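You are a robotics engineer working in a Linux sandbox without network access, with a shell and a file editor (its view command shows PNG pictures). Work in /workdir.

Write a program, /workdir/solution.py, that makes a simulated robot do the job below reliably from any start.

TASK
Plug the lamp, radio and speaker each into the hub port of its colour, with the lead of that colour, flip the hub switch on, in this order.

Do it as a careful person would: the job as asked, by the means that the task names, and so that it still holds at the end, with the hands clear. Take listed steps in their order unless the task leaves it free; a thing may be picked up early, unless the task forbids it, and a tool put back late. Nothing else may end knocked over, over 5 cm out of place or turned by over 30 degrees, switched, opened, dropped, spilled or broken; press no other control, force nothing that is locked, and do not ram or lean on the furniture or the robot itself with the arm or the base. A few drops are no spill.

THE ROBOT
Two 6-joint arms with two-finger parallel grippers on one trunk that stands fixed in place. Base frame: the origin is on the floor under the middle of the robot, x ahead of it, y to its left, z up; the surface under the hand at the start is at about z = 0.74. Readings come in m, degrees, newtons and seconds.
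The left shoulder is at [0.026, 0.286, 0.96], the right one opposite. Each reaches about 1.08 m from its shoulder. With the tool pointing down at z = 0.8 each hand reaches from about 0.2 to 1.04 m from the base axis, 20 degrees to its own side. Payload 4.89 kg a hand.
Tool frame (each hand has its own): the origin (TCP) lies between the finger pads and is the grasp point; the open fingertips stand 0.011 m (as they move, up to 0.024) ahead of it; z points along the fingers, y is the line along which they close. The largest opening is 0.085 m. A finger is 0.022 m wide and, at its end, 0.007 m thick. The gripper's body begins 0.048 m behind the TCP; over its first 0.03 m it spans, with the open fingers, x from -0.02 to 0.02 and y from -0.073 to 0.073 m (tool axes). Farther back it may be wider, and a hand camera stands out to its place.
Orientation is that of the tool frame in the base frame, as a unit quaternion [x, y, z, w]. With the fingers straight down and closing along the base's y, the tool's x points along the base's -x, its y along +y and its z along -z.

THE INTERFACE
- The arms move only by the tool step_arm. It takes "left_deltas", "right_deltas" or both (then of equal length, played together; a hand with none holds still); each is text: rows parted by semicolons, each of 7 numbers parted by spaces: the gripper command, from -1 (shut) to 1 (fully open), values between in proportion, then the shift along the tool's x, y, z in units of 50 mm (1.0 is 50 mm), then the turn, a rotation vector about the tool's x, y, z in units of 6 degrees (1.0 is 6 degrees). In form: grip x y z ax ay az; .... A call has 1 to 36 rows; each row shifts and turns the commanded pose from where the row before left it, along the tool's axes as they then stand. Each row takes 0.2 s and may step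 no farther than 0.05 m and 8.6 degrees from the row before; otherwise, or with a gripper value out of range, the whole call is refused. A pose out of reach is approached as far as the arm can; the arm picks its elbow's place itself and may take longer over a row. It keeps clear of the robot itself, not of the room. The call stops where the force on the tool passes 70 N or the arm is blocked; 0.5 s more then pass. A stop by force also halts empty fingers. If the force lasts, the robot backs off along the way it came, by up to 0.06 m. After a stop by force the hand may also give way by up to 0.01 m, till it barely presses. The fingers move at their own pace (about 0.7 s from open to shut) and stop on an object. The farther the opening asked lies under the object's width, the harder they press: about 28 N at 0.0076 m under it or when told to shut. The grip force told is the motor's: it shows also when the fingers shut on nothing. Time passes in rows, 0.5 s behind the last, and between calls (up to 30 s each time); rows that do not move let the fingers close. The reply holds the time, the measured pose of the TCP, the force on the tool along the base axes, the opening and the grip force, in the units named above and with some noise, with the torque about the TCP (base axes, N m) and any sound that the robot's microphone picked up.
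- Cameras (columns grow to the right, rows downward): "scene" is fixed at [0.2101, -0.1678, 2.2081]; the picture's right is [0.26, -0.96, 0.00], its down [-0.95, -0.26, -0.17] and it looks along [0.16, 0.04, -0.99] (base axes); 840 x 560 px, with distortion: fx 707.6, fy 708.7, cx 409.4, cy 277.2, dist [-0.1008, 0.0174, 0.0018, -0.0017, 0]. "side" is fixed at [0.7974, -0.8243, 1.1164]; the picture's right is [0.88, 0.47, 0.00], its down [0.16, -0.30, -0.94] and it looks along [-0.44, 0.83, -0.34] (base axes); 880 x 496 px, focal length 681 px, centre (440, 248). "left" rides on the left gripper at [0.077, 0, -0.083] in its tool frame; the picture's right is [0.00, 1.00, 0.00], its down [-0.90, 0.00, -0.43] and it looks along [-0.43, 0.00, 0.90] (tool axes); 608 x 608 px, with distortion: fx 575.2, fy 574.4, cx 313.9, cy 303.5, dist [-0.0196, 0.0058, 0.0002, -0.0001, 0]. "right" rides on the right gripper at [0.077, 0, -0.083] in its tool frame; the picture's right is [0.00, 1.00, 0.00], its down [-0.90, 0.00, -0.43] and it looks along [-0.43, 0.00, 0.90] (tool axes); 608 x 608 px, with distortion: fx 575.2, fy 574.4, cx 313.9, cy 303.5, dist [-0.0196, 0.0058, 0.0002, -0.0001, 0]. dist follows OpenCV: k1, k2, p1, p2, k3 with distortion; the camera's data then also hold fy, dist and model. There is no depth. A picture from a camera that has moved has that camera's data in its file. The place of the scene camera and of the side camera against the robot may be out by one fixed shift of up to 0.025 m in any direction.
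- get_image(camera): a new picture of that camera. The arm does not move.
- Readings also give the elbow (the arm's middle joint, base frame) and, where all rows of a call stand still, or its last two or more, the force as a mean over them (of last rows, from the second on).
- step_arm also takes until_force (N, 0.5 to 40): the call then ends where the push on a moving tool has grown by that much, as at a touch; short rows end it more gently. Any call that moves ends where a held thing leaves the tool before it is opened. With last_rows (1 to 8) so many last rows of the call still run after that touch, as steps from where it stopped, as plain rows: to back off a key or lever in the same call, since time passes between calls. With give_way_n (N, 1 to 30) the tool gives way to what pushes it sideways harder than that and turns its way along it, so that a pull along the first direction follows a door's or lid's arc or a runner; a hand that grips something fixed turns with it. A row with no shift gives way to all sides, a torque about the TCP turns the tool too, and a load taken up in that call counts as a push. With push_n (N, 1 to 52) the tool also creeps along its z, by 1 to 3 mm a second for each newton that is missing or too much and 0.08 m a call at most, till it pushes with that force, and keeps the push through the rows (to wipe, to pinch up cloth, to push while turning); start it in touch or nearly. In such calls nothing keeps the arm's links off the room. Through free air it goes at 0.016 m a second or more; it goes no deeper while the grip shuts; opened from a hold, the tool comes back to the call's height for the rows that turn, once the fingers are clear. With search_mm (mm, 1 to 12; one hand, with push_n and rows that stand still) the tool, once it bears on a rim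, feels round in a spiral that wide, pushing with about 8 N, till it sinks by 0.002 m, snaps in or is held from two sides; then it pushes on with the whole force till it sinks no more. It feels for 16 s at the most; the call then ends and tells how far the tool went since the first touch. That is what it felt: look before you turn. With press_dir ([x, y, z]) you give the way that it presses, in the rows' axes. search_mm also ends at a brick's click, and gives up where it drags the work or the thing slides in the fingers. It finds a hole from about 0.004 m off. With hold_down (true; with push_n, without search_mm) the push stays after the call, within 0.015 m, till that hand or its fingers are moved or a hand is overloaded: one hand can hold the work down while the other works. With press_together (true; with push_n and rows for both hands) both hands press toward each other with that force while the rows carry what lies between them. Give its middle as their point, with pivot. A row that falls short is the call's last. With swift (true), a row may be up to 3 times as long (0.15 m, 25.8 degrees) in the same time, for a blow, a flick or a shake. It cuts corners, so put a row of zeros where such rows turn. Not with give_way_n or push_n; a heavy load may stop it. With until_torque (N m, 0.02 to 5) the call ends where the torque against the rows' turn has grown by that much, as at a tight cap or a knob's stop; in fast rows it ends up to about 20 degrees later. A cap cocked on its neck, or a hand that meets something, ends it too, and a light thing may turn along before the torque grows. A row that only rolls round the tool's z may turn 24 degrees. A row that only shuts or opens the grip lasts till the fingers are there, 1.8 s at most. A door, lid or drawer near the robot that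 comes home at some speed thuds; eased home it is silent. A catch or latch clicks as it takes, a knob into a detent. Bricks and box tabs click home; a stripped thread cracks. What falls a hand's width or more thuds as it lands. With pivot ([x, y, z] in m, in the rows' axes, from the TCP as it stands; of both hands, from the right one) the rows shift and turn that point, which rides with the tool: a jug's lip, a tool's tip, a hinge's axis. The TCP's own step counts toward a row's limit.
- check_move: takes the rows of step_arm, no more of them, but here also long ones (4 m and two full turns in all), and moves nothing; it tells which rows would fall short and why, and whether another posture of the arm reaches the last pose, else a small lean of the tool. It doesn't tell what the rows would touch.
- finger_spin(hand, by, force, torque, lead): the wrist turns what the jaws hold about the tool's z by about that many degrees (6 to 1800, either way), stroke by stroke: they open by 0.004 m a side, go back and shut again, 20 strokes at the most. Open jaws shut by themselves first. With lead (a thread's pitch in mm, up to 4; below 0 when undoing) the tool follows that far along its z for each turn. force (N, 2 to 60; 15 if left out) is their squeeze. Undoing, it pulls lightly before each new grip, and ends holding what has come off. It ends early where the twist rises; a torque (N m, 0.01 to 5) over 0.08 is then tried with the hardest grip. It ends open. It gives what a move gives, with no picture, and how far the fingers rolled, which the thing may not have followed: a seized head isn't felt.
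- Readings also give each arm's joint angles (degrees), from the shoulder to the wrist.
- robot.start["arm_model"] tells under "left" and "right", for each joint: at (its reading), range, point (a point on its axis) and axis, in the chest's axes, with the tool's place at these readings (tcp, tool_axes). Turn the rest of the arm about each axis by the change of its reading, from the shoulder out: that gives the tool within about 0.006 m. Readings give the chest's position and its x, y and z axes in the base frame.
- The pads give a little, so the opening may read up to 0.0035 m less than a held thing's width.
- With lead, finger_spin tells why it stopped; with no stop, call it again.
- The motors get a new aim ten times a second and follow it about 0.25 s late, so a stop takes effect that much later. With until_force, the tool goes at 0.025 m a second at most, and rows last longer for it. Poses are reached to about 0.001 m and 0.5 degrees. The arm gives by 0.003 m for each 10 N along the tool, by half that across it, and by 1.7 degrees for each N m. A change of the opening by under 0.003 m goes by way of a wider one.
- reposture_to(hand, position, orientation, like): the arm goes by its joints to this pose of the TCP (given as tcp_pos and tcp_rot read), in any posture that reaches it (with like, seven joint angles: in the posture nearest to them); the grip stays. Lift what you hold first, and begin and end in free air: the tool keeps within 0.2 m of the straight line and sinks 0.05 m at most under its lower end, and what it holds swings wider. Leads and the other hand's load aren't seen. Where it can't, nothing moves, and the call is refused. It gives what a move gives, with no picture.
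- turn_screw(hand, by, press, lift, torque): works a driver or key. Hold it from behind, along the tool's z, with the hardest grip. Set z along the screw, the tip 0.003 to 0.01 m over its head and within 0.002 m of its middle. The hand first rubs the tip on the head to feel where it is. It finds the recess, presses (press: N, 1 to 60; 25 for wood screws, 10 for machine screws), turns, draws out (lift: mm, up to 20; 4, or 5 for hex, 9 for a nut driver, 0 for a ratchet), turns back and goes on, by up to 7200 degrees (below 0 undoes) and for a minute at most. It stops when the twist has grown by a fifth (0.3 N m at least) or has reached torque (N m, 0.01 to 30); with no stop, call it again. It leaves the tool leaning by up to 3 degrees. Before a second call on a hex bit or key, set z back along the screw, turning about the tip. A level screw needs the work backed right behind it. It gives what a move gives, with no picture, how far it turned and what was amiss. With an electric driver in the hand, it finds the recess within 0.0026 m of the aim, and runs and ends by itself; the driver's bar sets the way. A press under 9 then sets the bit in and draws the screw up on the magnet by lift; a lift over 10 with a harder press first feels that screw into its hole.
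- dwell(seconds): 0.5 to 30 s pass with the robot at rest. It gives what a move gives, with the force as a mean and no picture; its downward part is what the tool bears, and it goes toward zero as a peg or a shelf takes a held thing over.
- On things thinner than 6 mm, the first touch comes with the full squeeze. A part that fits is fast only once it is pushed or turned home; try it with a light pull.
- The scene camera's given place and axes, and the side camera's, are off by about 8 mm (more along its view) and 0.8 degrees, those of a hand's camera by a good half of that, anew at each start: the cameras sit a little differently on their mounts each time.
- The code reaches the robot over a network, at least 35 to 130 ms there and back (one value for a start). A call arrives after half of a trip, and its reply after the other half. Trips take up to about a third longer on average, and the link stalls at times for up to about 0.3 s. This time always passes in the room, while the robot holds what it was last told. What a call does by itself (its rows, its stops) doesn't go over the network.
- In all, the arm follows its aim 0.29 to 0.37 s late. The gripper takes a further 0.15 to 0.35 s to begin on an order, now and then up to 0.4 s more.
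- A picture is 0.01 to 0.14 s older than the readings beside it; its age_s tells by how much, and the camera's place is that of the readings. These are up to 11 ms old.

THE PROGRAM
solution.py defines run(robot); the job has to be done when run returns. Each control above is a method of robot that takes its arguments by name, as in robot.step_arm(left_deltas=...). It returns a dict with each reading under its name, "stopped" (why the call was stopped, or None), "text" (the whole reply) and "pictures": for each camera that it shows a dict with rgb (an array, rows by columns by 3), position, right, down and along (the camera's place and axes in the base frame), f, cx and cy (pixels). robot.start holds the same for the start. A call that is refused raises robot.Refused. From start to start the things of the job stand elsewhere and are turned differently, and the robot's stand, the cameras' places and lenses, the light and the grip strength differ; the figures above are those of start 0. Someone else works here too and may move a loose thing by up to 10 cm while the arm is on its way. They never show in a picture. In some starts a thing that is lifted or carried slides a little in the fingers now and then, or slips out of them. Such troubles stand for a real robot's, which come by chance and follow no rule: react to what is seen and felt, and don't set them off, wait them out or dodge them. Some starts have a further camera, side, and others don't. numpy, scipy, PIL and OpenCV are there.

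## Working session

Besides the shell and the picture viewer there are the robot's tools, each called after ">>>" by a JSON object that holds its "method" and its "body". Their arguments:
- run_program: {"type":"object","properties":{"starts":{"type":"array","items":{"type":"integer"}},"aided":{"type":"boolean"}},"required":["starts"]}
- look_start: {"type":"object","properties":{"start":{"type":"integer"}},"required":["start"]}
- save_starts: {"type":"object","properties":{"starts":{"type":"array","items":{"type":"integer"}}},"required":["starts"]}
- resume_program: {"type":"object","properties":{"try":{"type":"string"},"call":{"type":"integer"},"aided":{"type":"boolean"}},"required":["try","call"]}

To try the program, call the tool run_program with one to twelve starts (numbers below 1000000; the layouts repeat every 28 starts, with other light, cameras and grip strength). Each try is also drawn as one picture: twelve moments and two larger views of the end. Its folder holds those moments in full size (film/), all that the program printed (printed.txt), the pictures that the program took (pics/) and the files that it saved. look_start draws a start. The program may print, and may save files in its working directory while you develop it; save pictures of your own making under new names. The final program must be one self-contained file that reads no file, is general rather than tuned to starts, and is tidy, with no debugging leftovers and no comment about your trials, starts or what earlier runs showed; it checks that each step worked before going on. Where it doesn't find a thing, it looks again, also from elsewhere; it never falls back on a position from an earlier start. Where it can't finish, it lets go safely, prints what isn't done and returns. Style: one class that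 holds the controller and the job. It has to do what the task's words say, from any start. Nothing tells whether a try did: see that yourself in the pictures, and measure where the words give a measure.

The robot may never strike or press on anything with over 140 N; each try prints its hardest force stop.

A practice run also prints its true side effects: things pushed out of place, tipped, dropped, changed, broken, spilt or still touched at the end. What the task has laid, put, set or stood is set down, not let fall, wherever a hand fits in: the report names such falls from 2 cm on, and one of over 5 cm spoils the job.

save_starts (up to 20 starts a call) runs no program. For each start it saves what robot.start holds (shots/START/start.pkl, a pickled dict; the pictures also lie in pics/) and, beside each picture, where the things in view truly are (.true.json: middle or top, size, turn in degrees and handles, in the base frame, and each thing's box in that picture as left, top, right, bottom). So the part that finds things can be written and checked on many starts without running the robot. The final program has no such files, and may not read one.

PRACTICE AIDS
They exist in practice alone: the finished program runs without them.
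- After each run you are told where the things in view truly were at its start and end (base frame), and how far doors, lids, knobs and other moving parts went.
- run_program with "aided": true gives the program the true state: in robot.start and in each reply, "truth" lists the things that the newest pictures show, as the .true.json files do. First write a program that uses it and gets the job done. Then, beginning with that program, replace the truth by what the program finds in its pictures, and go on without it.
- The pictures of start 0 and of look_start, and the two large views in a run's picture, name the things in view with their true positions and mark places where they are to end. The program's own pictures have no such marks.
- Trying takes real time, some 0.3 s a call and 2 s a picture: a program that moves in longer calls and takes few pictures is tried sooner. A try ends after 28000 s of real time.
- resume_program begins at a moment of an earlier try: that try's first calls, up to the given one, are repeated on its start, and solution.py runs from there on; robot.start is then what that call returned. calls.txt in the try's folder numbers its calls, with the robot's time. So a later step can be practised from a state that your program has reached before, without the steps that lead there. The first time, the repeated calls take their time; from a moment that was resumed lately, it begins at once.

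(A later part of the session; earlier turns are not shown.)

```bash
cd /workdir && cat src/p3_hub.py src/p4_plugs.py src/p5_devices.py
```

```text
# ---------------------------------------------------------------- hub

def find_hub(view, height):
    """The hub's pose if its three coloured ports are in view, and their pixels."""
    spots = {}
    for colour in PORTS:
        spots[colour] = []
        metres = np.linalg.norm(on_level(view, [view.centre], height)[0] - view.pose[:3, 3]) / view.focal[0]
        solid = opened(closed(view.masks[colour], 0.003 / metres), 0.003 / metres)
        for blob in blobs(solid, 12):
            hull = cv2.convexHull(np.argwhere(blob)[:, ::-1].astype(np.int32))[:, 0]
            middle, size, _ = cv2.minAreaRect(on_level(view, hull, height)[:, :2].astype(np.float32))
            if 0.010 < min(size) < 0.024 and 0.018 < max(size) < 0.033:
                spots[colour].append(np.array([*middle, height]))
    best, found = 0.012, None
    for red, yellow, blue in product(*spots.values()):
        length = np.linalg.norm(red - blue)
        miss = 2 * np.linalg.norm((red + blue) / 2 - yellow) + 0.7 * abs(length - PORTS["red"] + PORTS["blue"])
        if miss < best:
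            best, found = miss, np.array([red, yellow, blue])
    if found is None:
        return None, None
    return frame(found.mean(0), UP, np.cross(found[0] - found[2], UP)), project(view, found)


def fit_cameras(sightings, hub):
    """The hub's pose and each hand camera's offset on its mount, from (hand, view, port pixels)."""
    middles = np.array([[0, y, 0] for y in PORTS.values()])
    rim, outward = rim_points(*PATCH)

    def unpack(x):
        mounts = {hand: motion(x[4 + 6 * i:7 + 6 * i], x[7 + 6 * i:10 + 6 * i]) for i, hand in enumerate(HANDS)}
        return hub @ motion(x[:3], (0, 0, x[3])), mounts

    def misses(x, edges):
        pose, mounts = unpack(x)
        parts = [x[4:] / np.tile(np.repeat([0.01, 0.02], 3), 2)]
        for hand, view, camera, points, pixels, normals in edges:
            miss = project(view, place(pose, points), camera @ mounts[hand]) - pixels
            parts.append(miss.ravel() if normals is None else np.sum(miss * normals, axis=1))
        return np.concatenate(parts)

    x = np.zeros(16)
    cameras = [view.pose for _, view, _ in sightings]
    edges = [(hand, view, view.pose, middles, pixels, None) for hand, view, pixels in sightings]
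    for reach in (6, 3, None):
        fit = least_squares(misses, x, args=(edges,), x_scale=1e-3, loss="soft_l1")
        x = fit.x
        pose, mounts = unpack(x)
        if reach is None:
            return pose, mounts, np.sqrt(np.mean(np.minimum(fit.fun ** 2, 9)))
        edges = []
        for ((hand, view, _), camera), (colour, y) in product(zip(sightings, cameras), PORTS.items()):
            view.pose = camera @ mounts[hand]
            points = rim + [0, y, 0]
            pixels, normals, good = rim_edges(view, tint(view, colour), place(pose, points),
                                              outward @ pose[:3, :3].T, reach, 0.15)
            edges.append((hand, view, camera, points[good], pixels[good], normals[good]))


def rocker_is_on(view, hub):
    """Whether the white rocker is tilted down at its far end, which bears the I; None if that is hidden."""
    on, off = (outline_mask(view, [place(hub @ motion((0, SWITCH, 0.001), (0, tilt, 0)), box_corners(*ROCKER))])
               for tilt in (ROCKER_TILT, -ROCKER_TILT))
    seen = ~view.blind & ~grown(coloured(view), 2)
    if min(np.sum(on & ~off & seen), np.sum(off & ~on & seen)) < 60:
        return None
    return view.value[on & ~off & seen].mean() > view.value[off & ~on & seen].mean()


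def slot_colour(view, port):
    """How much colour a port's slot shows against the patch round it; a plug in it brings that up to about 1."""
    slot = outline_mask(view, [place(port, box_corners((-0.002, -0.005, 0), (0.002, 0.005, 0)))])
    patch = outline_mask(view, [place(port, box_corners((-PATCH[0], -PATCH[1], 0), (*PATCH, 0)))])
    if not slot.any() or np.any(patch & view.blind):
        return np.nan
    chroma = view.saturation * view.value
    return np.mean(chroma[slot]) / np.median(chroma[patch])


# ---------------------------------------------------------------- plugs

def plug_parts(kind):
    """Body, strain relief and shell of a plug, each as points and a radius round their hull."""
    plug = PLUGS[kind]
    x, y, length = plug.body[0] / 2 - ROUNDING, plug.body[1] / 2 - ROUNDING, plug.body[2]
    body = box_corners((-x, -y, ROUNDING - length), (x, y, -ROUNDING))
    relief = np.array([[0, 0, -length], [0, 0, -length - 0.014]])
    x, y = plug.shell[0] / 2, plug.shell[1] / 2
    return (body, ROUNDING), (relief, plug.relief), (box_corners((-x, -y, 0), (x, y, plug.shell[2])), 0.0)


def body_middle(kind, pose):
    return place(pose, (0, 0, -PLUGS[kind].body[2] / 2))


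def pixels_per_metre(view, point):
    return view.focal[0] / max(place(inverse(view.pose), point)[2], 0.02)


def part_distances(view, kind, pose, pixels):
    """How far these pixels lie outside the outline of each part of a plug, in pixels."""
    scale, distances = pixels_per_metre(view, pose[:3, 3]), []
    for points, radius in plug_parts(kind):
        corners = project(view, place(pose, points))
        sides = corners[1:] - corners[0]
        sides = sides[:, ::-1] * [1, -1] / (np.linalg.norm(sides, axis=1)[:, None] + 1e-9)
        ways = np.vstack([sides, -sides, COMPASS]).T
        distances.append((pixels @ ways - (corners @ ways).max(0)).max(1) - radius * scale)
    return distances


def colour_distance(view, kind, pose, pixels):
    """How far these pixels lie outside the coloured part of a plug, of which the shell may hide some."""
    body, relief, shell = part_distances(view, kind, pose, pixels)
    if place(inverse(pose), view.pose[:3, 3])[2] > 0:
        body = np.maximum(body, -shell)
    return np.minimum(body, relief)


def hidden(view, colour):
    """Pixels where something else may hide this colour."""
    if colour not in view.hidden:
        others = np.any([mask for name, mask in view.masks.items() if name != colour], axis=0)
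        view.hidden[colour] = view.blind | grown(others, 3)
    return view.hidden[colour]


def colour_outline(view, colour):
    """The pixels along the outlines of everything in this colour."""
    if colour not in view.outlines:
        lines, _ = cv2.findContours(closed(view.masks[colour], 1).astype(np.uint8), cv2.RETR_LIST, cv2.CHAIN_APPROX_NONE)
        pixels = np.vstack([line[:, 0] for line in lines] + [np.zeros((0, 2), int)])
        inside = np.all((pixels > 1) & (pixels < np.array(view.value.shape[::-1]) - 2), axis=1)
        view.outlines[colour] = pixels[inside & ~hidden(view, colour)[pixels[:, 1], pixels[:, 0]]].astype(float)
    return view.outlines[colour]


def key_on_plug(view, colour, kind, pose):
    """Mask the colour by how strong it is on this plug, which sheen or shade may have changed."""
    strength = cv2.GaussianBlur(tint(view, colour), (0, 0), 0.7)
    body = outline_mask(view, [place(pose, plug_parts(kind)[0][0])]) & ~view.blind
    if body.any():
        others = [mask for name, mask in view.masks.items() if name != colour]
        level = max(0.5 * np.percentile(strength[body], 60), 0.06)
        view.masks[colour] = (strength > level) & (view.saturation > 0.22) & ~np.any(others, axis=0)
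        view.outlines.pop(colour, None)


def fit_plug(views, colour, kind, guess, across, spread):
    """The pose whose outline fits the pictures best.

    `spread` is how far the guess may be off: in mm square to `across`, along it and along the plug,
    then in degrees about these three axes.
    """
    spread = np.r_[np.array(spread[:3]) / 1000, np.radians(spread[3:])]
    middle = frame(body_middle(kind, guess), guess[:3, 2], np.cross(across, guess[:3, 2]))
    offset = inverse(middle) @ guess

    def unpack(x):
        return middle @ motion(x[:3] * spread[:3], x[3:6] * spread[3:]) @ offset

    def misses(x, outlines, soft):
        pose = unpack(x)
        miss = np.concatenate([colour_distance(view, kind, pose, pixels) for view, pixels in zip(views, outlines)])
        miss -= 0.6 * x[6]
        return np.r_[np.sign(miss) * soft * np.sqrt(np.log1p((miss / soft) ** 2)), 2 * x]

    x = np.zeros(7)
    for reach, soft in ((0.006, 5.0), (0.0025, 2.0), (0.001, 1.0)):
        outlines, pose = [], unpack(x)
        for view in views:
            pixels, scale = colour_outline(view, colour), pixels_per_metre(view, pose[:3, 3])
            pixels = pixels[part_distances(view, kind, pose, pixels)[0] < 0.006 * scale]
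            outlines.append(pixels[np.abs(colour_distance(view, kind, pose, pixels)) < reach * scale + 1.5])
        x = least_squares(misses, x, args=(outlines, soft), max_nfev=6, xtol=1e-3, ftol=1e-3).x
    return unpack(x)


def plug_match(view, colour, kind, pose):
    """From 0 to 1, how well the colour fills the plug's outline and keeps out of its surroundings."""
    scale = pixels_per_metre(view, pose[:3, 3])
    middle = project(view, body_middle(kind, pose))
    pixels = middle + level_grid(np.zeros(3), 0.017, 0.0007)[..., :2].reshape(-1, 2) * scale
    seen = sample(hidden(view, colour), pixels, 1.0) < 0.5
    filled = sample(view.masks[colour], pixels) > 0.5
    body = part_distances(view, kind, pose, pixels)[0]
    distance = colour_distance(view, kind, pose, pixels)
    inside, near = (distance < -0.7) & (body < 0.006 * scale), (distance > 0.7) & (body < 0.003 * scale + 1)
    if np.sum(inside & seen) < 0.25 * np.sum(inside):
        return 0.0
    return np.sum(filled & inside & seen) / np.sum((inside | near & filled) & seen)


def lying_plug(kind, middle, toward, level, on_edge=False, dip=0.0):
    """The pose of a plug on a level, with the middle of its body over this spot. With a dip it stands on its nose."""
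    along = heading(toward) * np.cos(dip) - UP * np.sin(dip)
    pose = frame(middle + along * PLUGS[kind].body[2] / 2, along, heading(toward + 90) if on_edge else UP)
    return raised(pose, level - min(place(pose, points)[:, 2].min() - radius for points, radius in plug_parts(kind)))


def mean_match(views, colour, kind, pose):
    return np.mean([plug_match(view, colour, kind, pose) for view in views])


def fit_lying(views, colour, kind, guess, level):
    """A plug's pose on a level: flat on it, unless a tilted, rolled or raised one fits clearly better."""
    across = np.cross(guess[:3, 2], UP)
    starts = [guess @ motion(rotvec=(0, 0, roll)) for roll in (0.0, 0.9, -0.9)]
    starts += [lying_plug(kind, body_middle(kind, guess), bearing(guess[:3, 2]), level, dip=dip) for dip in (0, 0.5, 1)]
    fits = [fit_plug(views, colour, kind, start, across, (2, 4, 4, 15, 8, 15)) for start in starts]
    match, free = max(((mean_match(views, colour, kind, fit), fit) for fit in fits), key=lambda pair: pair[0])
    flat = lying_plug(kind, body_middle(kind, free), bearing(free[:3, 2]), level, not lies_flat(free, 0.7))
    flat = fit_plug(views, colour, kind, flat, across, (0.1, 4, 4, 15, 0.3, 0.3))
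    return flat if mean_match(views, colour, kind, flat) > match - 0.025 else free


def plug_clues(view, colour, guess):
    """Layers that score each pixel: as an edge in each of eight directions, as a plug's body and as its shell."""
    smooth = cv2.GaussianBlur(view.image, (0, 0), 1.0)
    light = smooth.mean(2) + 0.1
    down, right = np.gradient(smooth, axis=(0, 1))
    slopes = np.stack([np.linalg.norm(right * x + down * y, axis=2) / light for x, y in COMPASS[:24:3].tolist()])
    edges = (slopes - np.roll(slopes, 4, 0)).clip(0) / (cv2.dilate(slopes.max(0), disc(3)) + 0.02)
    purity = tint(view, colour) / light * (hue_gap(view.hue, colour) < 20)
    near = outline_mask(view, [place(guess, box_corners((-0.008, -0.008, -0.025), (0.008, 0.008, 0.005)))])
    full = max(np.percentile(np.append(purity[near & ~view.blind], 0), 90), 0.4)
    painted = np.clip(4 * purity / full - 1.3, 0, 1)
    layers = [*1.5 * (edges - 0.25), 3 * painted - 2, -1.5 * painted]
    return np.stack([cv2.GaussianBlur(np.float32(layer * ~view.blind), (0, 0), 0.8) for layer in layers])


def plug_pattern(view, kind, pose):
    """Pixels along the edges of a plug's body and shell and all over them, each with the layer of clues for it."""
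    scale = pixels_per_metre(view, pose[:3, 3])
    shell_first = place(inverse(pose), view.pose[:3, 3])[2] > 0
    edges = []
    for is_shell, (points, radius) in enumerate(plug_parts(kind)[::2]):
        hull = cv2.convexHull(project(view, place(pose, points)).astype(np.float32))[:, 0]
        for start, side in zip(hull, np.roll(hull, -1, 0) - hull):
            along, outward = unit(side), unit(side[::-1] * [1, -1])
            steps = np.arange(0.0003, np.linalg.norm(side) / scale, 0.0006)[:, None]
            labels = np.tile((round(bearing(outward) / 22.5) % 8, is_shell), (len(steps), 1))
            edges.append(np.hstack([start + (outward * radius + along * steps) * scale, labels]))
    edges = np.vstack(edges)
    body, relief, shell = part_distances(view, kind, pose, edges[:, :2])
    shown = np.where(edges[:, 3], (body > 0) | shell_first, (relief > 0) & ((shell > 0) | ~shell_first))
    grid = project(view, body_middle(kind, pose)) + level_grid(0, 0.024, 0.0009).reshape(-1, 3)[:, :2] * scale
    grid = grid[np.all((grid > edges[:, :2].min(0)) & (grid < edges[:, :2].max(0)), axis=1)]
    body, _, shell = part_distances(view, kind, pose, grid)
    body = np.maximum(body, -shell) if shell_first else body
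    faces = [grid[body < -1], grid[(body > 1) & (shell < -1)]]
    return np.vstack([edges[shown, :2], *faces]), np.r_[edges[shown, 2], [8] * len(faces[0]), [9] * len(faces[1])]


def slide_scores(view, clues, kind, pose, shifts):
    """How well a plug fits the clues after each of these shifts."""
    pixels, layers = plug_pattern(view, kind, pose)
    middle, (height, width) = body_middle(kind, pose), view.value.shape
    moves = np.round(project(view, middle + shifts) - project(view, middle)) @ (1, width)
    places = np.round(pixels) @ (1, width) + layers * width * height
    return clues.take(places.astype(int) + moves.astype(int)[..., None], mode="clip").sum(-1)


def between_pads(kind, middle, pitch, roll):
    """A held plug's pose in the tool frame, from the middle of its body and its turns in degrees."""
    turned = motion(middle * [1, 0, 1], (0, np.radians(pitch), 0)) @ motion(rotvec=(0, 0, np.radians(roll)))
    return turned @ motion((0, 0, PLUGS[kind].body[2] / 2))


def possible_rolls(kind, width, near):
    """The rolls at which a plug's body or shell holds the pads this far apart, the likeliest first."""
    rolls = 10 * (round(near / 10) + np.arange(-9, 10))
    spans = np.abs([np.sin(np.radians(rolls)), np.cos(np.radians(rolls))])
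    misses = np.abs(PLUGS[kind].felt @ spans - width).min(0) - 0.0008 * (rolls % 90 == 0)
    return sorted(rolls[misses <= max(misses.min(), 0.0004)], key=lambda roll: abs(roll - near) + 25 * (roll % 90 > 0))


def fit_held(views, colour, kind, tool, guess, width):
    """A plug's pose in the tool frame, sought wherever it may have slid between the pads, and each view's score."""
    clues = [plug_clues(view, colour, tool @ guess) for view in views]
    start = body_middle(kind, guess) * [1, 0, 1]
    lean, lie = np.degrees([np.arctan2(guess[0, 2], guess[2, 2]), np.arctan2(*guess[1, :2])])
    rolls = possible_rolls(kind, width, lie)

    def best_of(middle, reach, step, pitches, tried, sways=(0,)):
        slides = level_grid(0, reach, step).reshape(-1, 3)[:, [0, 2, 1]]
        shifts = (slides + np.outer(sways, (0, 1, 0))[:, None]) @ tool[:3, :3].T
        for pitch, roll in product(pitches, tried):
            pose = tool @ between_pads(kind, middle, pitch, roll)
            scores = np.array([slide_scores(*seen, kind, pose, shifts).max(0) for seen in zip(views, clues)])
            change = np.sum((middle + slides - start) ** 2, axis=1) / 0.002 ** 2 + ((pitch - lean) / 7) ** 2
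            total = scores.sum(0) - 5 * np.log1p(change) - 12 * (roll != rolls[0])
            yield total.max(), middle + slides[np.argmax(total)], pitch, roll, scores[:, np.argmax(total)]

    def refined(*search):
        return max(best_of(*search), key=lambda fit: fit[0])[1:]

    middle, pitch, _, _ = refined(start, 0.0075, 0.0005, lean + np.arange(-40, 41, 5), rolls[:1])
    middle, pitch, roll, _ = refined(middle, 0.003, 0.0005, pitch + np.array([-6, 0, 6]), rolls)
    middle, pitch, roll, scores = refined(middle, 0.001, 0.0002, pitch + np.arange(-5, 6), [roll], (0, -0.0005, 0.0005))
    return between_pads(kind, middle, pitch, roll), scores


def is_across(plug, way):
    """Whether a plug's width, rather than its thickness, lies along this direction."""
    return bool(abs(plug[:3, 1] @ way) > abs(plug[:3, 0] @ way))


def lies_flat(plug, within=0.5):
    return abs(plug[2, 1]) < within


def find_plugs(view, colour, kinds, level, ignore):
    """All plugs of this colour and these kinds that lie in view on a level."""
    scale = level_scale(view, level)
    mask = view.masks[colour] & ~ignore
    mask = closed(mask, max(1, 0.0008 * scale)) | closed(mask, 0.003 * scale) & hidden(view, colour) & ~view.blind
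    fringe = grown(np.pad(view.blind[1:-1, 1:-1], 1, constant_values=True), 1)
    for blob in blobs(opened(mask, 0.0026 * scale), 10):
        pixels = np.argwhere(blob)[:, ::-1]
        size = cv2.minAreaRect(on_level(view, pixels, level + 0.004)[:, :2].astype(np.float32))[1]
        if min(size) > 0.028 or not 0.008 < max(size) < 0.07 or np.any(blob & fringe):
            continue
        depth = cv2.distanceTransform(blob.astype(np.uint8), cv2.DIST_L2, 3)[blob]
        core = pixels[depth > 0.8 * depth.max()].mean(0)
        tails = sorted(blobs(mask & grown(blob, 0.006 * scale) & ~grown(blob, 0.0015 * scale), 4), key=np.sum)[-3:]
        guesses = []
        for tail, kind, (on_edge, dip) in product(tails, kinds, ((False, 0.0), (True, 0.0), (False, 0.9))):
            middle = on_level(view, [core], level + 0.004 + 0.011 * dip)[0]
            behind = on_level(view, [np.argwhere(tail).mean(0)[::-1]], level + 0.004 + 0.023 * dip)[0]
            pose = lying_plug(kind, middle, bearing(middle - behind), level, on_edge, dip)
            guesses.append(SimpleNamespace(kind=kind, pose=pose, level=level, match=plug_match(view, colour, kind, pose)))
        fits = [guess for guess in sorted(guesses, key=lambda guess: -guess.match)[:4] if guess.match > 0.55]
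        for fit in fits:
            fit.pose = fit_plug([view], colour, fit.kind, fit.pose, np.cross(fit.pose[:3, 2], UP), (1, 4, 4, 15, 4, 8))
            fit.match = plug_match(view, colour, fit.kind, fit.pose) - 0.03 * np.hypot(*fit.pose[2, 1:3])
        if fits:
            yield max(fits, key=lambda fit: fit.match)


def cable_spots(mask, scale):
    """Pixels every few mm along a cable, each with the cable's direction in the picture."""
    thin = mask & ~grown(opened(mask, 0.0032 * scale), 0.004 * scale)
    pixels, spots = np.argwhere(thin)[:, ::-1].astype(float), []
    free = np.ones(len(pixels), bool)
    while free.any():
        distance = np.linalg.norm(pixels - pixels[np.argmax(free)], axis=1)
        free &= distance > 0.005 * scale
        near = pixels[distance < 0.009 * scale]
        if len(near) > 8:
            extent, axes = np.linalg.eigh(np.cov(near.T))
            if extent[1] > max(5 * extent[0], (0.003 * scale) ** 2):
                spots.append((near.mean(0), axes[:, 1]))
    return spots


# ---------------------------------------------------------------- devices

def fit_socket(view, guess):
    """The pose of a device's socket from the edges of its bright rim, of which cables may hide some, or None."""
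    rim, outward = rim_points(*SOCKET_RIM)
    scale, pose, cables = pixels_per_metre(view, guess[:3, 3]), guess, grown(coloured(view), 3)
    for reach in (0.0025, 0.001, 0.0007):
        pixels, normals, good = rim_edges(view, view.value, place(pose, rim), outward @ pose[:3, :3].T,
                                          round(reach * scale + 0.5), 0.12)
        good &= sample(cables, pixels) < 0.5
        if np.sum(good.reshape(4, -1).sum(1) >= 3) < 3:
            return None

        def misses(x):
            miss = project(view, place(pose @ motion((x[0], x[1], 0), (0, 0, x[2])), rim + outward * x[3])) - pixels
            return np.r_[np.sum(miss * normals, axis=1)[good], x[3] / 0.0002]

        x = least_squares(misses, np.zeros(4), x_scale=(1e-3, 1e-3, 0.1, 1e-3), loss="soft_l1", f_scale=0.5).x
        fitting = np.sum(np.abs(misses(x)) < 1.0)
        pose = pose @ motion((x[0], x[1], 0), (0, 0, x[2]))
    return pose if fitting > max(0.4 * len(rim), 0.75 * good.sum()) else None


def find_sockets(view, colour, table, ignore):
    """Free sockets in view: bright rims on the dark top of a block in this colour."""
    height = table + DEVICES[colour].height
    scale = level_scale(view, height)
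    around = cv2.morphologyEx(view.value, cv2.MORPH_OPEN, np.ones((int(0.013 * scale) | 1,) * 2, np.uint8))
    bright = (view.value > 1.5 * around + 0.08) & (view.saturation < 0.35) & (around < 0.62) & ~view.blind & ~ignore
    found = []
    for blob in blobs(closed(bright, max(1, 0.0005 * scale)), 30e-6 * scale ** 2):
        hull = cv2.convexHull(np.argwhere(blob)[:, ::-1].astype(np.int32))[:, 0]
        middle, size, turned = cv2.minAreaRect(on_level(view, hull, height)[:, :2].astype(np.float32))
        if not (0.0055 < min(size) < 0.0105 and 0.011 < max(size) < 0.0175):
            continue
        pose = frame(np.array([*middle, height]), UP, heading(turned + 90 * (size[0] > size[1])))
        top = project(view, place(pose, rim_points(0.012, 0.016)[0]))
        block = outline_mask(view, [place(pose, box_corners((-0.03, -0.032, table - height), (0.03, 0.032, 0)))])
        solid = {name: np.sum(mask & block) for name, mask in view.masks.items()}
        dark = sample(view.value, top, 1.0) < 0.7 * np.median(view.value[blob])
        slot = outline_mask(view, [place(pose, box_corners((-0.003, -0.005, 0), (0.003, 0.005, 0)))])
        if np.mean(view.masks[colour][slot]) > 0.5:
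            continue
        if dark.mean() > 0.7 and solid[colour] == max(solid.values()) and solid[colour] > 100e-6 * scale ** 2:
            found.append(fit_socket(view, pose))
    return [pose for pose in found if pose is not None]


def find_block(view, colour, table, ignore):
    """The coloured body of a tipped device, or None.

    In a picture from straight above, `top` is the way that its dark cap faces, or None if that does not show.
    """
    height = table + 0.047
    scale = level_scale(view, height)
    bodies = blobs(opened(binary_fill_holes(closed(view.masks[colour], 0.002 * scale)), 0.011 * scale))
    if not bodies:
        return None
    hull = cv2.convexHull(np.argwhere(max(bodies, key=np.sum))[:, ::-1].astype(np.int32))[:, 0]
    face = cv2.fillConvexPoly(np.zeros(view.value.shape, np.uint8), hull, 1) > 0
    middle, size, turned = cv2.minAreaRect(on_level(view, hull, height)[:, :2].astype(np.float32))
    pose = frame(np.array([*middle, height]), UP, heading(turned + 90 * (size[0] > size[1])))
    rim, outward = rim_points(min(size) / 2 + 0.004, max(size) / 2 + 0.004)
    beside = np.median(sample(np.where(ignore, 1, view.value), project(view, place(pose, rim)), 1.0).reshape(4, -1), 1)
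    feet = blobs(face & ~view.masks[colour], 35e-6 * scale ** 2)
    painted, top = np.mean(view.masks[colour][face]), None
    if painted > 0.75 and len(feet) >= 3:
        top = -UP
    elif painted > 0.3 and beside.min() < min(0.5, 0.8 * np.median(beside)):
        top = pose[:3, :3] @ outward.reshape(4, -1, 3)[np.argmin(beside), 0]
    middle = np.array([*middle, table + 0.025]) + (0 if top is None else 0.005 * top * [1, 1, 0])
    return SimpleNamespace(middle=middle, top=top, lengthwise=pose[:3, 1], size=size)


def block_mask(view, block):
    """The pixels of a tipped device, without the cables that run under it."""
    near = outline_mask(view, [block.middle + box_corners((-0.036, -0.036, -0.025), (0.036, 0.036, 0.03))])
    return grown(opened(binary_fill_holes(near & coloured(view)), 0.005 * level_scale(view, block.middle[2])), 2)
```

```bash
cd /workdir && sed -n 1,420p src/p6_job.py
```

```text
# ---------------------------------------------------------------- the job

class Job:
    """The robot's controller and the steps of the job. A step that fails raises RuntimeError."""

    def __init__(self, robot):
        self.robot, self.now = robot, robot.start
        chest = np.array(self.now["chest position"]), self.now["chest axes"]
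        self.arms = {hand: arm_from_model(self.now["arm_model"][hand], *chest) for hand in HANDS}
        self.mounts = {hand: inverse(self.tool(hand)) @ make_view(self.now["pictures"][hand]).pose for hand in HANDS}
        self.opening = dict.fromkeys(HANDS, MAX_OPENING)
        self.table = 0.74
        self.hub = None
        self.devices = {}
        self.strayed = set(DEVICES)
        self.seated = {}
        self.held = {}
        self.overturned = set()
        self.scenes = {}
        self.current = set()
        self.switched = False

    # ------------------------------------------------------------ readings and room

    def tool(self, hand):
        return motion(self.now[hand + "_tcp_pos"], Rotation.from_quat(self.now[hand + "_tcp_rot"]).as_rotvec())

    def joints(self, hand):
        return np.radians(self.now[hand + "_joint angles"])[self.arms[hand].keep]

    def width(self, hand):
        return self.now[hand + "_gripper_width"]

    def holding(self, hand):
        return hand in self.held and self.width(hand) > max(0.5 * self.held[hand].width, 0.0007)

    def reaches(self, hand, *poses):
        return all(solve_arm(self.arms[hand], pose) is not None for pose in poses)

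    def is_apart(self, hand, *poses):
        """Whether these poses keep clear of the other hand while that is parked."""
        return all(abs(pose[1, 3] - PARKED[OTHER[hand]][1]) > 0.22 for pose in poses)

    def turns_freely(self, hand, start, end):
        """Whether the wrist rolls no more than about half a turn between two poses in reach."""
        return abs(solve_arm(self.arms[hand], start)[5] - solve_arm(self.arms[hand], end)[5]) < 3.3

    def stretched(self, hand, pose):
        """A pose high over the table, with the hand leaning outward if the arm is too short for it otherwise."""
        across = unit(np.cross(pose[:3, 3] - self.arms[hand].point[0], UP))
        poses = [frame(pose[:3, 3], *(turn(across, lean) @ pose[:3, [2, 0]]).T) for lean in np.radians((0, 12, 24, 36))]
        return next((leaning for leaning in poses if self.reaches(hand, leaning)), pose)

    def socket(self, colour, kind):
        """The frame of the socket that this plug belongs in."""
        return self.hub @ motion((0, PORTS[colour], 0)) if kind == "A" else self.devices[colour]

    def solids(self):
        """What stands on the table, as upright boxes (pose, low, high)."""
        if self.hub is None:
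            return []
        boxes = [(self.hub, low, high) for low, high in HUB_BOXES]
        for pose in self.devices.values():
            boxes.append((pose, (*np.negative(DEVICE_HALF), self.table - pose[2, 3]), (*DEVICE_HALF, 0.0)))
        for colour, kind in self.seated:
            boxes.append((self.socket(colour, kind), (-0.005, -0.008, 0.0), (0.005, 0.008, 0.03)))
        return boxes

    def lift_needed(self, points, beside, above):
        """How far these points have to rise to keep these margins from the table and what stands on it."""
        lift = self.table + above - points[:, 2].min()
        for pose, low, high in self.solids():
            local = place(inverse(pose), points)
            over = np.all((local[:, :2] > np.array(low[:2]) - beside) & (local[:, :2] < np.array(high[:2]) + beside), 1)
            if over.any():
                lift = max(lift, high[2] + above - local[over, 2].min())
        return lift

    def surface(self, view, pixel):
        """The point on the table, the hub or a device that a pixel shows."""
        hits = [on_level(view, [pixel], self.table)[0]]
        for pose, low, high in self.solids():
            hit = on_level(view, [pixel], pose[2, 3] + high[2])[0]
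            local = place(inverse(pose), hit)[:2]
            if np.all((local > low[:2]) & (local < high[:2])):
                hits.append(hit)
        return max(hits, key=lambda hit: hit[2])

    def bulk(self, hand):
        """Points of the hand and of the plug in it, in the tool frame."""
        points = [hand_points(self.width(hand)), hand_points(self.opening[hand])]
        if hand in self.held:
            points.append(place(self.held[hand].pose, plug_parts(self.held[hand].kind)[2][0]))
        return np.vstack(points)

    # ------------------------------------------------------------ moving

    def play(self, ways, **options):
        """Lead the hands through their poses; tell why that stopped early, if it did."""
        count = max(len(way) for way in ways.values())
        ways = {hand: [self.tool(hand)] + way + way[-1:] * (count - len(way)) for hand, way in ways.items()}
        for first in range(0, count, 36):
            rows = {hand + "_deltas": ";".join(row_text(way[i], way[i + 1], self.opening[hand])
                                               for i in range(first, min(first + 36, count)))
                    for hand, way in ways.items()}
            try:
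                self.now = self.robot.step_arm(**rows, **options)
            except self.robot.Refused as refusal:
                raise RuntimeError(f"a move was refused: {refusal}") from refusal
            if self.now["stopped"]:
                return self.now["stopped"]
        return None

    def way(self, hand, stops, pace=0.048):
        """Poses through the stops: straight for the TCP, and turning the way the joints allow."""
        arm, joints, fine = self.arms[hand], self.joints(hand), [self.tool(hand)]
        poses = []
        for stop in stops:
            start, goal = fine[-1], solve_arm(arm, stop, 0)
            swing, fine = rotvec_of(inverse(start) @ stop), []
            for part in np.linspace(0, 1, 25):
                by_joints = goal is not None and 0 < part < 1 and np.abs(goal - joints).max() > 1.0
                pose = forward(arm, joints + (goal - joints) * part) if by_joints else start @ motion(rotvec=swing * part)
                pose[:3, 3] = start[:3, 3] + (stop - start)[:3, 3] * part
                fine.append(pose)
            rows = np.cumsum([0] + [max(np.divide(apart(a, b), (pace, 8.3))) + 1e-6 for a, b in zip(fine, fine[1:])])
            at = np.linspace(0, rows[-1], int(rows[-1]) + 2)[1:]
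            turns = Slerp(rows, Rotation.from_matrix([pose[:3, :3] for pose in fine]))(at).as_rotvec()
            shifts = interp1d(rows, [pose[:3, 3] for pose in fine], axis=0)(at)
            poses += [motion(shift, rotvec) for shift, rotvec in zip(shifts, turns)]
            joints = joints if goal is None else goal
        return poses

    def move(self, hand, *stops, pace=0.048):
        self.follow({hand: self.way(hand, stops, pace)})

    def follow(self, ways):
        """Play these ways to their end; a stop for a lost plug is passed over if that is still in the fingers."""
        may_come_taut = any(held.trail and len(self.loose_ends(held.colour)) == 1 for held in self.held.values())
        for _ in range(4):
            stopped = self.play(ways, until_force=4) if may_come_taut else self.play(ways)
            if not stopped:
                return
            if not self.false_alarm(stopped):
                break
            passed = {hand: np.argmin([np.dot(apart(self.tool(hand), pose), (1, 0.003)) for pose in way])
                      for hand, way in ways.items()}
            ways = {hand: self.way(hand, way[passed[hand]:]) for hand, way in ways.items()}
        raise RuntimeError(f"a move was stopped: {stopped}")

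    def false_alarm(self, stopped):
        return "left the tool" in (stopped or "") and all(self.holding(hand) for hand in self.held)

    def travel(self, **goals):
        """Take the hands to their goals over the top of whatever is between."""
        ways = {}
        for hand, goal in goals.items():
            start, carrying = self.tool(hand), hand in self.held
            if np.all(np.less(apart(start, goal), (0.003, 2))):
                continue
            bulk, margin = self.bulk(hand), 0.015 if carrying else 0.045
            lifts = [(self.lift_needed(place(pose, bulk), margin, margin), pose[2, 3]) for pose in [start] + self.way(hand, [goal])]
            top = max([0] + [height + lift for lift, height in lifts if lift > 0])
            stops = [raised(pose, top - pose[2, 3]) for pose in (start, goal) if top > pose[2, 3] + 0.002]
            ways[hand] = self.way(hand, stops + [goal], 0.035 if carrying else 0.048)
        if ways:
            self.follow({hand: way + way[-1:] for hand, way in ways.items()})

    def settle(self, hand, goal, within=0.0005):
        """Go to a pose nearby and correct what the arm misses it by."""
        for _ in range(4):
            distance, turned = apart(self.tool(hand), goal)
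            if distance < within and turned < 0.6:
                return
            self.move(hand, goal, pace=0.025)
        if apart(self.tool(hand), goal)[0] > 0.004:
            raise RuntimeError("the hand does not get there")

    def feel(self, hand, goal, force):
        """Go slowly toward a pose; tell whether something was met on the way."""
        return bool(self.play({hand: self.way(hand, [goal], 0.005)}, until_force=force))

    def grip(self, hand, opening):
        self.opening[hand] = opening
        if self.play({hand: [self.tool(hand)] * 2}):
            self.play({hand: [self.tool(hand)] * 2})

    def parked(self, hand):
        return pointing_down(PARKED[hand], 180)

    def bring(self, hand, goal):
        """Take one hand to work, with the other out of its way."""
        other = OTHER[hand]
        self.opening[other] = MAX_OPENING
        if np.linalg.norm((self.tool(other) - goal)[:2, 3]) < 0.25:
            self.travel(**{other: self.parked(other)})
        self.travel(**{hand: goal, other: self.parked(other)})

    # ------------------------------------------------------------ looking

    def look(self, hand, at=None):
        """A picture from a hand's camera, with the pixels marked where a hand may hide the point `at`."""
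        view = make_view(self.robot.get_image(camera=hand)["pictures"][hand], self.tool(hand) @ self.mounts[hand])
        parts = []
        for owner in HANDS:
            shapes = hand_parts(round(self.width(owner) * 1000))
            parts += [place(self.tool(owner), shape) for shape in (shapes[:-len(HAND_BOXES)] if owner == hand else shapes)]
        depth = np.inf if at is None else place(inverse(view.pose), at)[2] + 0.004
        view.blind = grown(outline_mask(view, parts, depth), 3)
        return view

    def viewpoint(self, hand, target, distance, sides, leans):
        """The first tool pose in reach and in the clear from which the camera faces the target, or None."""
        for side, lean in product(sides, leans):
            pose = pointing_down(np.zeros(3), side, lean)
            pose = shifted(pose, target - place(pose @ self.mounts[hand], (0, 0, distance)))
            if self.reaches(hand, pose) and self.lift_needed(place(pose, hand_points(MAX_OPENING)), 0.02, 0.02) <= 0:
                return pose
        return None

    def look_at(self, hands, target, distance, sides, leans):
        """A picture of the target by the first of these hands that gets there, or None."""
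        for hand in hands:
            pose = self.viewpoint(hand, target, distance, sides, leans)
            if pose is not None:
                self.opening[hand] = MAX_OPENING
                self.bring(hand, pose)
                return self.look(hand)
        return None

    def look_down(self, spot, distance=0.46):
        """A picture of the table round a spot from high above, or None."""
        return self.look_at(self.hands_for(spot), np.array([*spot[:2], self.table]), distance, [180], (20, 10, 0, -10))

    def overviews(self, spots):
        """Overviews of these spots in the hub's frame; each is kept until something has been handled."""
        for spot in spots:
            if spot not in self.current:
                view = self.look_down(place(self.hub, (*spot, 0)))
                if view is None:
                    continue
                self.scenes.pop(spot, None)
                self.scenes[spot] = view
                self.current.add(spot)
                self.note_devices(view)
            yield self.scenes[spot]

    def search(self, near):
        """Overviews of the whole table, beginning with the nearest to this spot."""
        return self.overviews(sorted(OVERVIEWS, key=lambda spot: np.hypot(*np.subtract(spot, near))))

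    def note_devices(self, view):
        """Take down where the devices in view stand; tell which of them were seen."""
        hub, seen = self.hub_mask(view), set()
        for colour in DEVICES:
            sockets = [] if (colour, "C") in self.seated else find_sockets(view, colour, self.table, hub)
            if len(sockets) == 1:
                self.devices[colour] = sockets[0]
                seen.add(colour)
        self.strayed -= seen
        return seen

    def find_hub(self):
        for picture in self.now["pictures"].values():
            hub = find_hub(make_view(picture), self.table + HUB_HEIGHT)[0]
            if hub is not None:
                return hub
        for x, y in product((0.68, 0.82, 0.5), (0.08, -0.15, 0.3)):
            view = self.look_down((x, y))
            hub = None if view is None else find_hub(view, self.table + HUB_HEIGHT)[0]
            if hub is not None:
                return hub
        raise RuntimeError("the hub was not found")

    def calibrate(self):
        """Find the hub, and from its ports, seen from all round, how the cameras sit on the hands."""
        hub, sightings = self.find_hub(), []
        aslant = (10, 0, -10, 20, 30)
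        for hand in HANDS:
            for sides, leans in (([180], (20, 10, 0, -10)), ([100, 120], aslant), ([180], (-25,)), ([260, 240], aslant)):
                view = self.look_at([hand], hub[:3, 3], 0.21, sides, leans)
                pose, pixels = (None, None) if view is None else find_hub(view, self.table + HUB_HEIGHT)
                if pose is not None:
                    hub = pose
                    sightings.append((hand, view, pixels))
            if sum(sighting[0] == hand for sighting in sightings) < 3:
                raise RuntimeError("the hub's ports were not seen from enough sides")
        hub, offsets, miss = fit_cameras(sightings, hub)
        if miss > 1.2:
            raise RuntimeError("the pictures of the hub disagree")
        self.hub, self.table = hub, hub[2, 3] - HUB_HEIGHT
        self.mounts = {hand: self.mounts[hand] @ offsets[hand] for hand in HANDS}

    def hub_mask(self, view):
        return outline_mask(view, [place(self.hub, box_corners(*box)) for box in HUB_BOXES])

    def solid_mask(self, view):
        return outline_mask(view, [place(pose, box_corners(low, high)) for pose, low, high in self.solids()])

    def port_mask(self, view):
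        rim = rim_points(PATCH[0] + 0.002, PATCH[1] + 0.002)[0]
        rim = box_corners(rim.min(0), rim.max(0))
        return outline_mask(view, [place(self.socket(colour, "A"), rim) for colour in PORTS])

    def fixed_colour(self, view, colour):
        """The pixels in which this colour belongs to the hub, a device or a plug that is home."""
        solids = [place(self.socket(*key), box_corners((-0.007, -0.011, 0), (0.007, 0.011, 0.028)))
                  for key in self.seated if key[0] == colour]
        if colour in self.devices:
            pose = self.devices[colour]
            solids.append(place(pose, box_corners((-0.032, -0.031, self.table - pose[2, 3]), (0.032, 0.031, 0))))
        return grown(self.port_mask(view) | outline_mask(view, solids), 3)

    def lead_pixels(self, view, colour):
        return view.masks[colour] & ~self.fixed_colour(view, colour) & ~view.blind

    def plug_in_view(self, view, colour, kind):
        """The best match for this plug, lying on the table or on the hub, or None."""
        top = outline_mask(view, [place(self.hub, box_corners(HUB_BOXES[0][0][:2] + (0,), HUB_BOXES[0][1]))])
        beside = ~grown(top, 0.012 * level_scale(view, self.table))
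        fixed, kinds = self.fixed_colour(view, colour), self.loose_ends(colour)
        fits = [fit for level, elsewhere in ((self.table, top), (self.hub[2, 3], beside))
                for fit in find_plugs(view, colour, kinds, level, fixed | elsewhere) if fit.kind == kind]
        for fit in fits:
            fit.credit = fit.match - 0.15 * (fit.level > self.table or self.is_arched(colour, fit.pose[:3, 3]))
        return max((fit for fit in fits if fit.credit > 0.7), key=lambda fit: fit.credit, default=None)

    def is_arched(self, colour, point):
        """Whether a cable may stand in the air here, out of a plug that is home; its bends there look like plugs."""
        return any(np.linalg.norm((self.socket(*key)[:3, 3] - point)[:2]) < 0.08 for key in self.seated if key[0] == colour)

    def find_plug(self, colour, kind):
        """Search the table for a plug: where it is, its fit and the picture. A hidden one is told by its cable."""
        doubtful, cable = [], []
        for count, view in enumerate(self.search(OVERVIEWS[kind == "C"])):
            fit = self.plug_in_view(view, colour, kind)
            if fit is not None and fit.credit > 0.88:
                return body_middle(kind, fit.pose), fit, view
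            spots = [point for point, _ in self.cable_in_view(view, colour)]
            cable += [(point, view) for point in spots]
            if fit is not None and sum(np.linalg.norm(point - fit.pose[:3, 3]) < 0.055 for point in spots) >= 3:
                doubtful.append((body_middle(kind, fit.pose), fit, view))
            if doubtful and count:
                break
        if doubtful:
            return max(doubtful, key=lambda found: found[1].credit)
        if not cable:
            raise RuntimeError("the lead was not found")
        other = self.other_end(colour, kind)
        last, view = max(cable, key=lambda found: np.linalg.norm(found[0] - other))
        return last + 0.02 * unit((last - other) * [1, 1, 0]), None, view

    def cable_in_view(self, view, colour):
        """Points along the cable of this colour, each with the cable's direction."""
        found, scale = [], level_scale(view, self.table)
        for pixel, along in cable_spots(self.lead_pixels(view, colour), scale):
            point, ahead = on_level(view, [pixel, pixel + 5 * along], self.surface(view, pixel)[2] + CABLE_RADIUS)
            if -0.38 < place(inverse(self.hub), point)[1] < 0.25:
                found.append((point, unit(ahead - point)))
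        return found

    def course(self, colour):
        """Points along a cable, in the hub's frame."""
        points = [point for view in self.overviews(OVERVIEWS[:2]) for point, _ in self.cable_in_view(view, colour)]
        return place(inverse(self.hub), np.reshape(points, (-1, 3)))

    def lies_free(self, colour):
        """Whether a lead keeps clear of the other two."""
        others = np.vstack([self.course(name) for name in PORTS if name != colour])
        return np.all(cdist(self.course(colour)[:, :2], others[:, :2]) > 0.012)

    def covered_length(self, view, colour, end):
        """How much of a lead, taken by this end, would be drawn from under another one that cuts it in the picture."""
        others = grown(np.any([self.lead_pixels(view, name) for name in PORTS if name != colour], axis=0), 3)
        pieces = [on_level(view, np.argwhere(piece)[:, ::-1], self.table)
                  for piece in blobs(self.lead_pixels(view, colour), 15) if np.any(piece & others)]
        if len(pieces) < 2:
            return 0.0
        return max(LEAD_LENGTH - min((np.linalg.norm(piece - end, axis=1) for piece in pieces), key=np.min).max(), 0.1)

    def lies_back(self, colour):
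        """Whether a lead lies as far from the hub as its lane."""
        return np.mean(self.course(colour)[:, 0] > LANES[colour] + 0.04) < 0.05

    def loose_ends(self, colour):
        return [kind for kind in PLUGS if (colour, kind) not in self.seated]

    def other_end(self, colour, kind):
        """Where a lead's other end is plugged in, or else the side of the table toward which it is drawn."""
        fast = [self.socket(*key)[:3, 3] for key in self.seated if key[0] == colour]
        return fast[0] if fast else place(self.hub, (-0.12, -0.35 if kind == "A" else 0.25, 0))

    def find_device(self, colour):
        """Find a device's socket; a device that lies on its side or its head is first set on its feet."""
        places = []
        for _ in range(5):
            block = None
            for view in self.search((0.05, 3 * PORTS[colour])) if colour in self.strayed else ():
                if colour not in self.strayed:
                    break
                found = find_block(view, colour, self.table, view.blind)
                if found is not None and (block is None or min(found.size) > min(block.size)):
                    block = found
            if colour not in self.strayed:
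                return
            spots = ([block.middle] if block else []) + ([self.devices[colour][:3, 3]] if colour in self.devices else [])
            view = spots and self.look_at(self.hands_for(spots[0]), spots[0], 0.27, (180, 90, 270, 0), (25, 15))
            if not view:
                break
            if self.sees_socket(view, colour):
                return self.strayed.discard(colour)
            self.devices.pop(colour, None)
            block = find_block(view, colour, self.table, self.solid_mask(view) | view.blind)
            if block is None or block.top is None:
                break
            places.append(block.middle)
            self.tip_up(block, places[0])
        raise RuntimeError(f"the {DEVICES[colour].name}'s socket was not found")

    def look_at_held(self, holder, hands):
```

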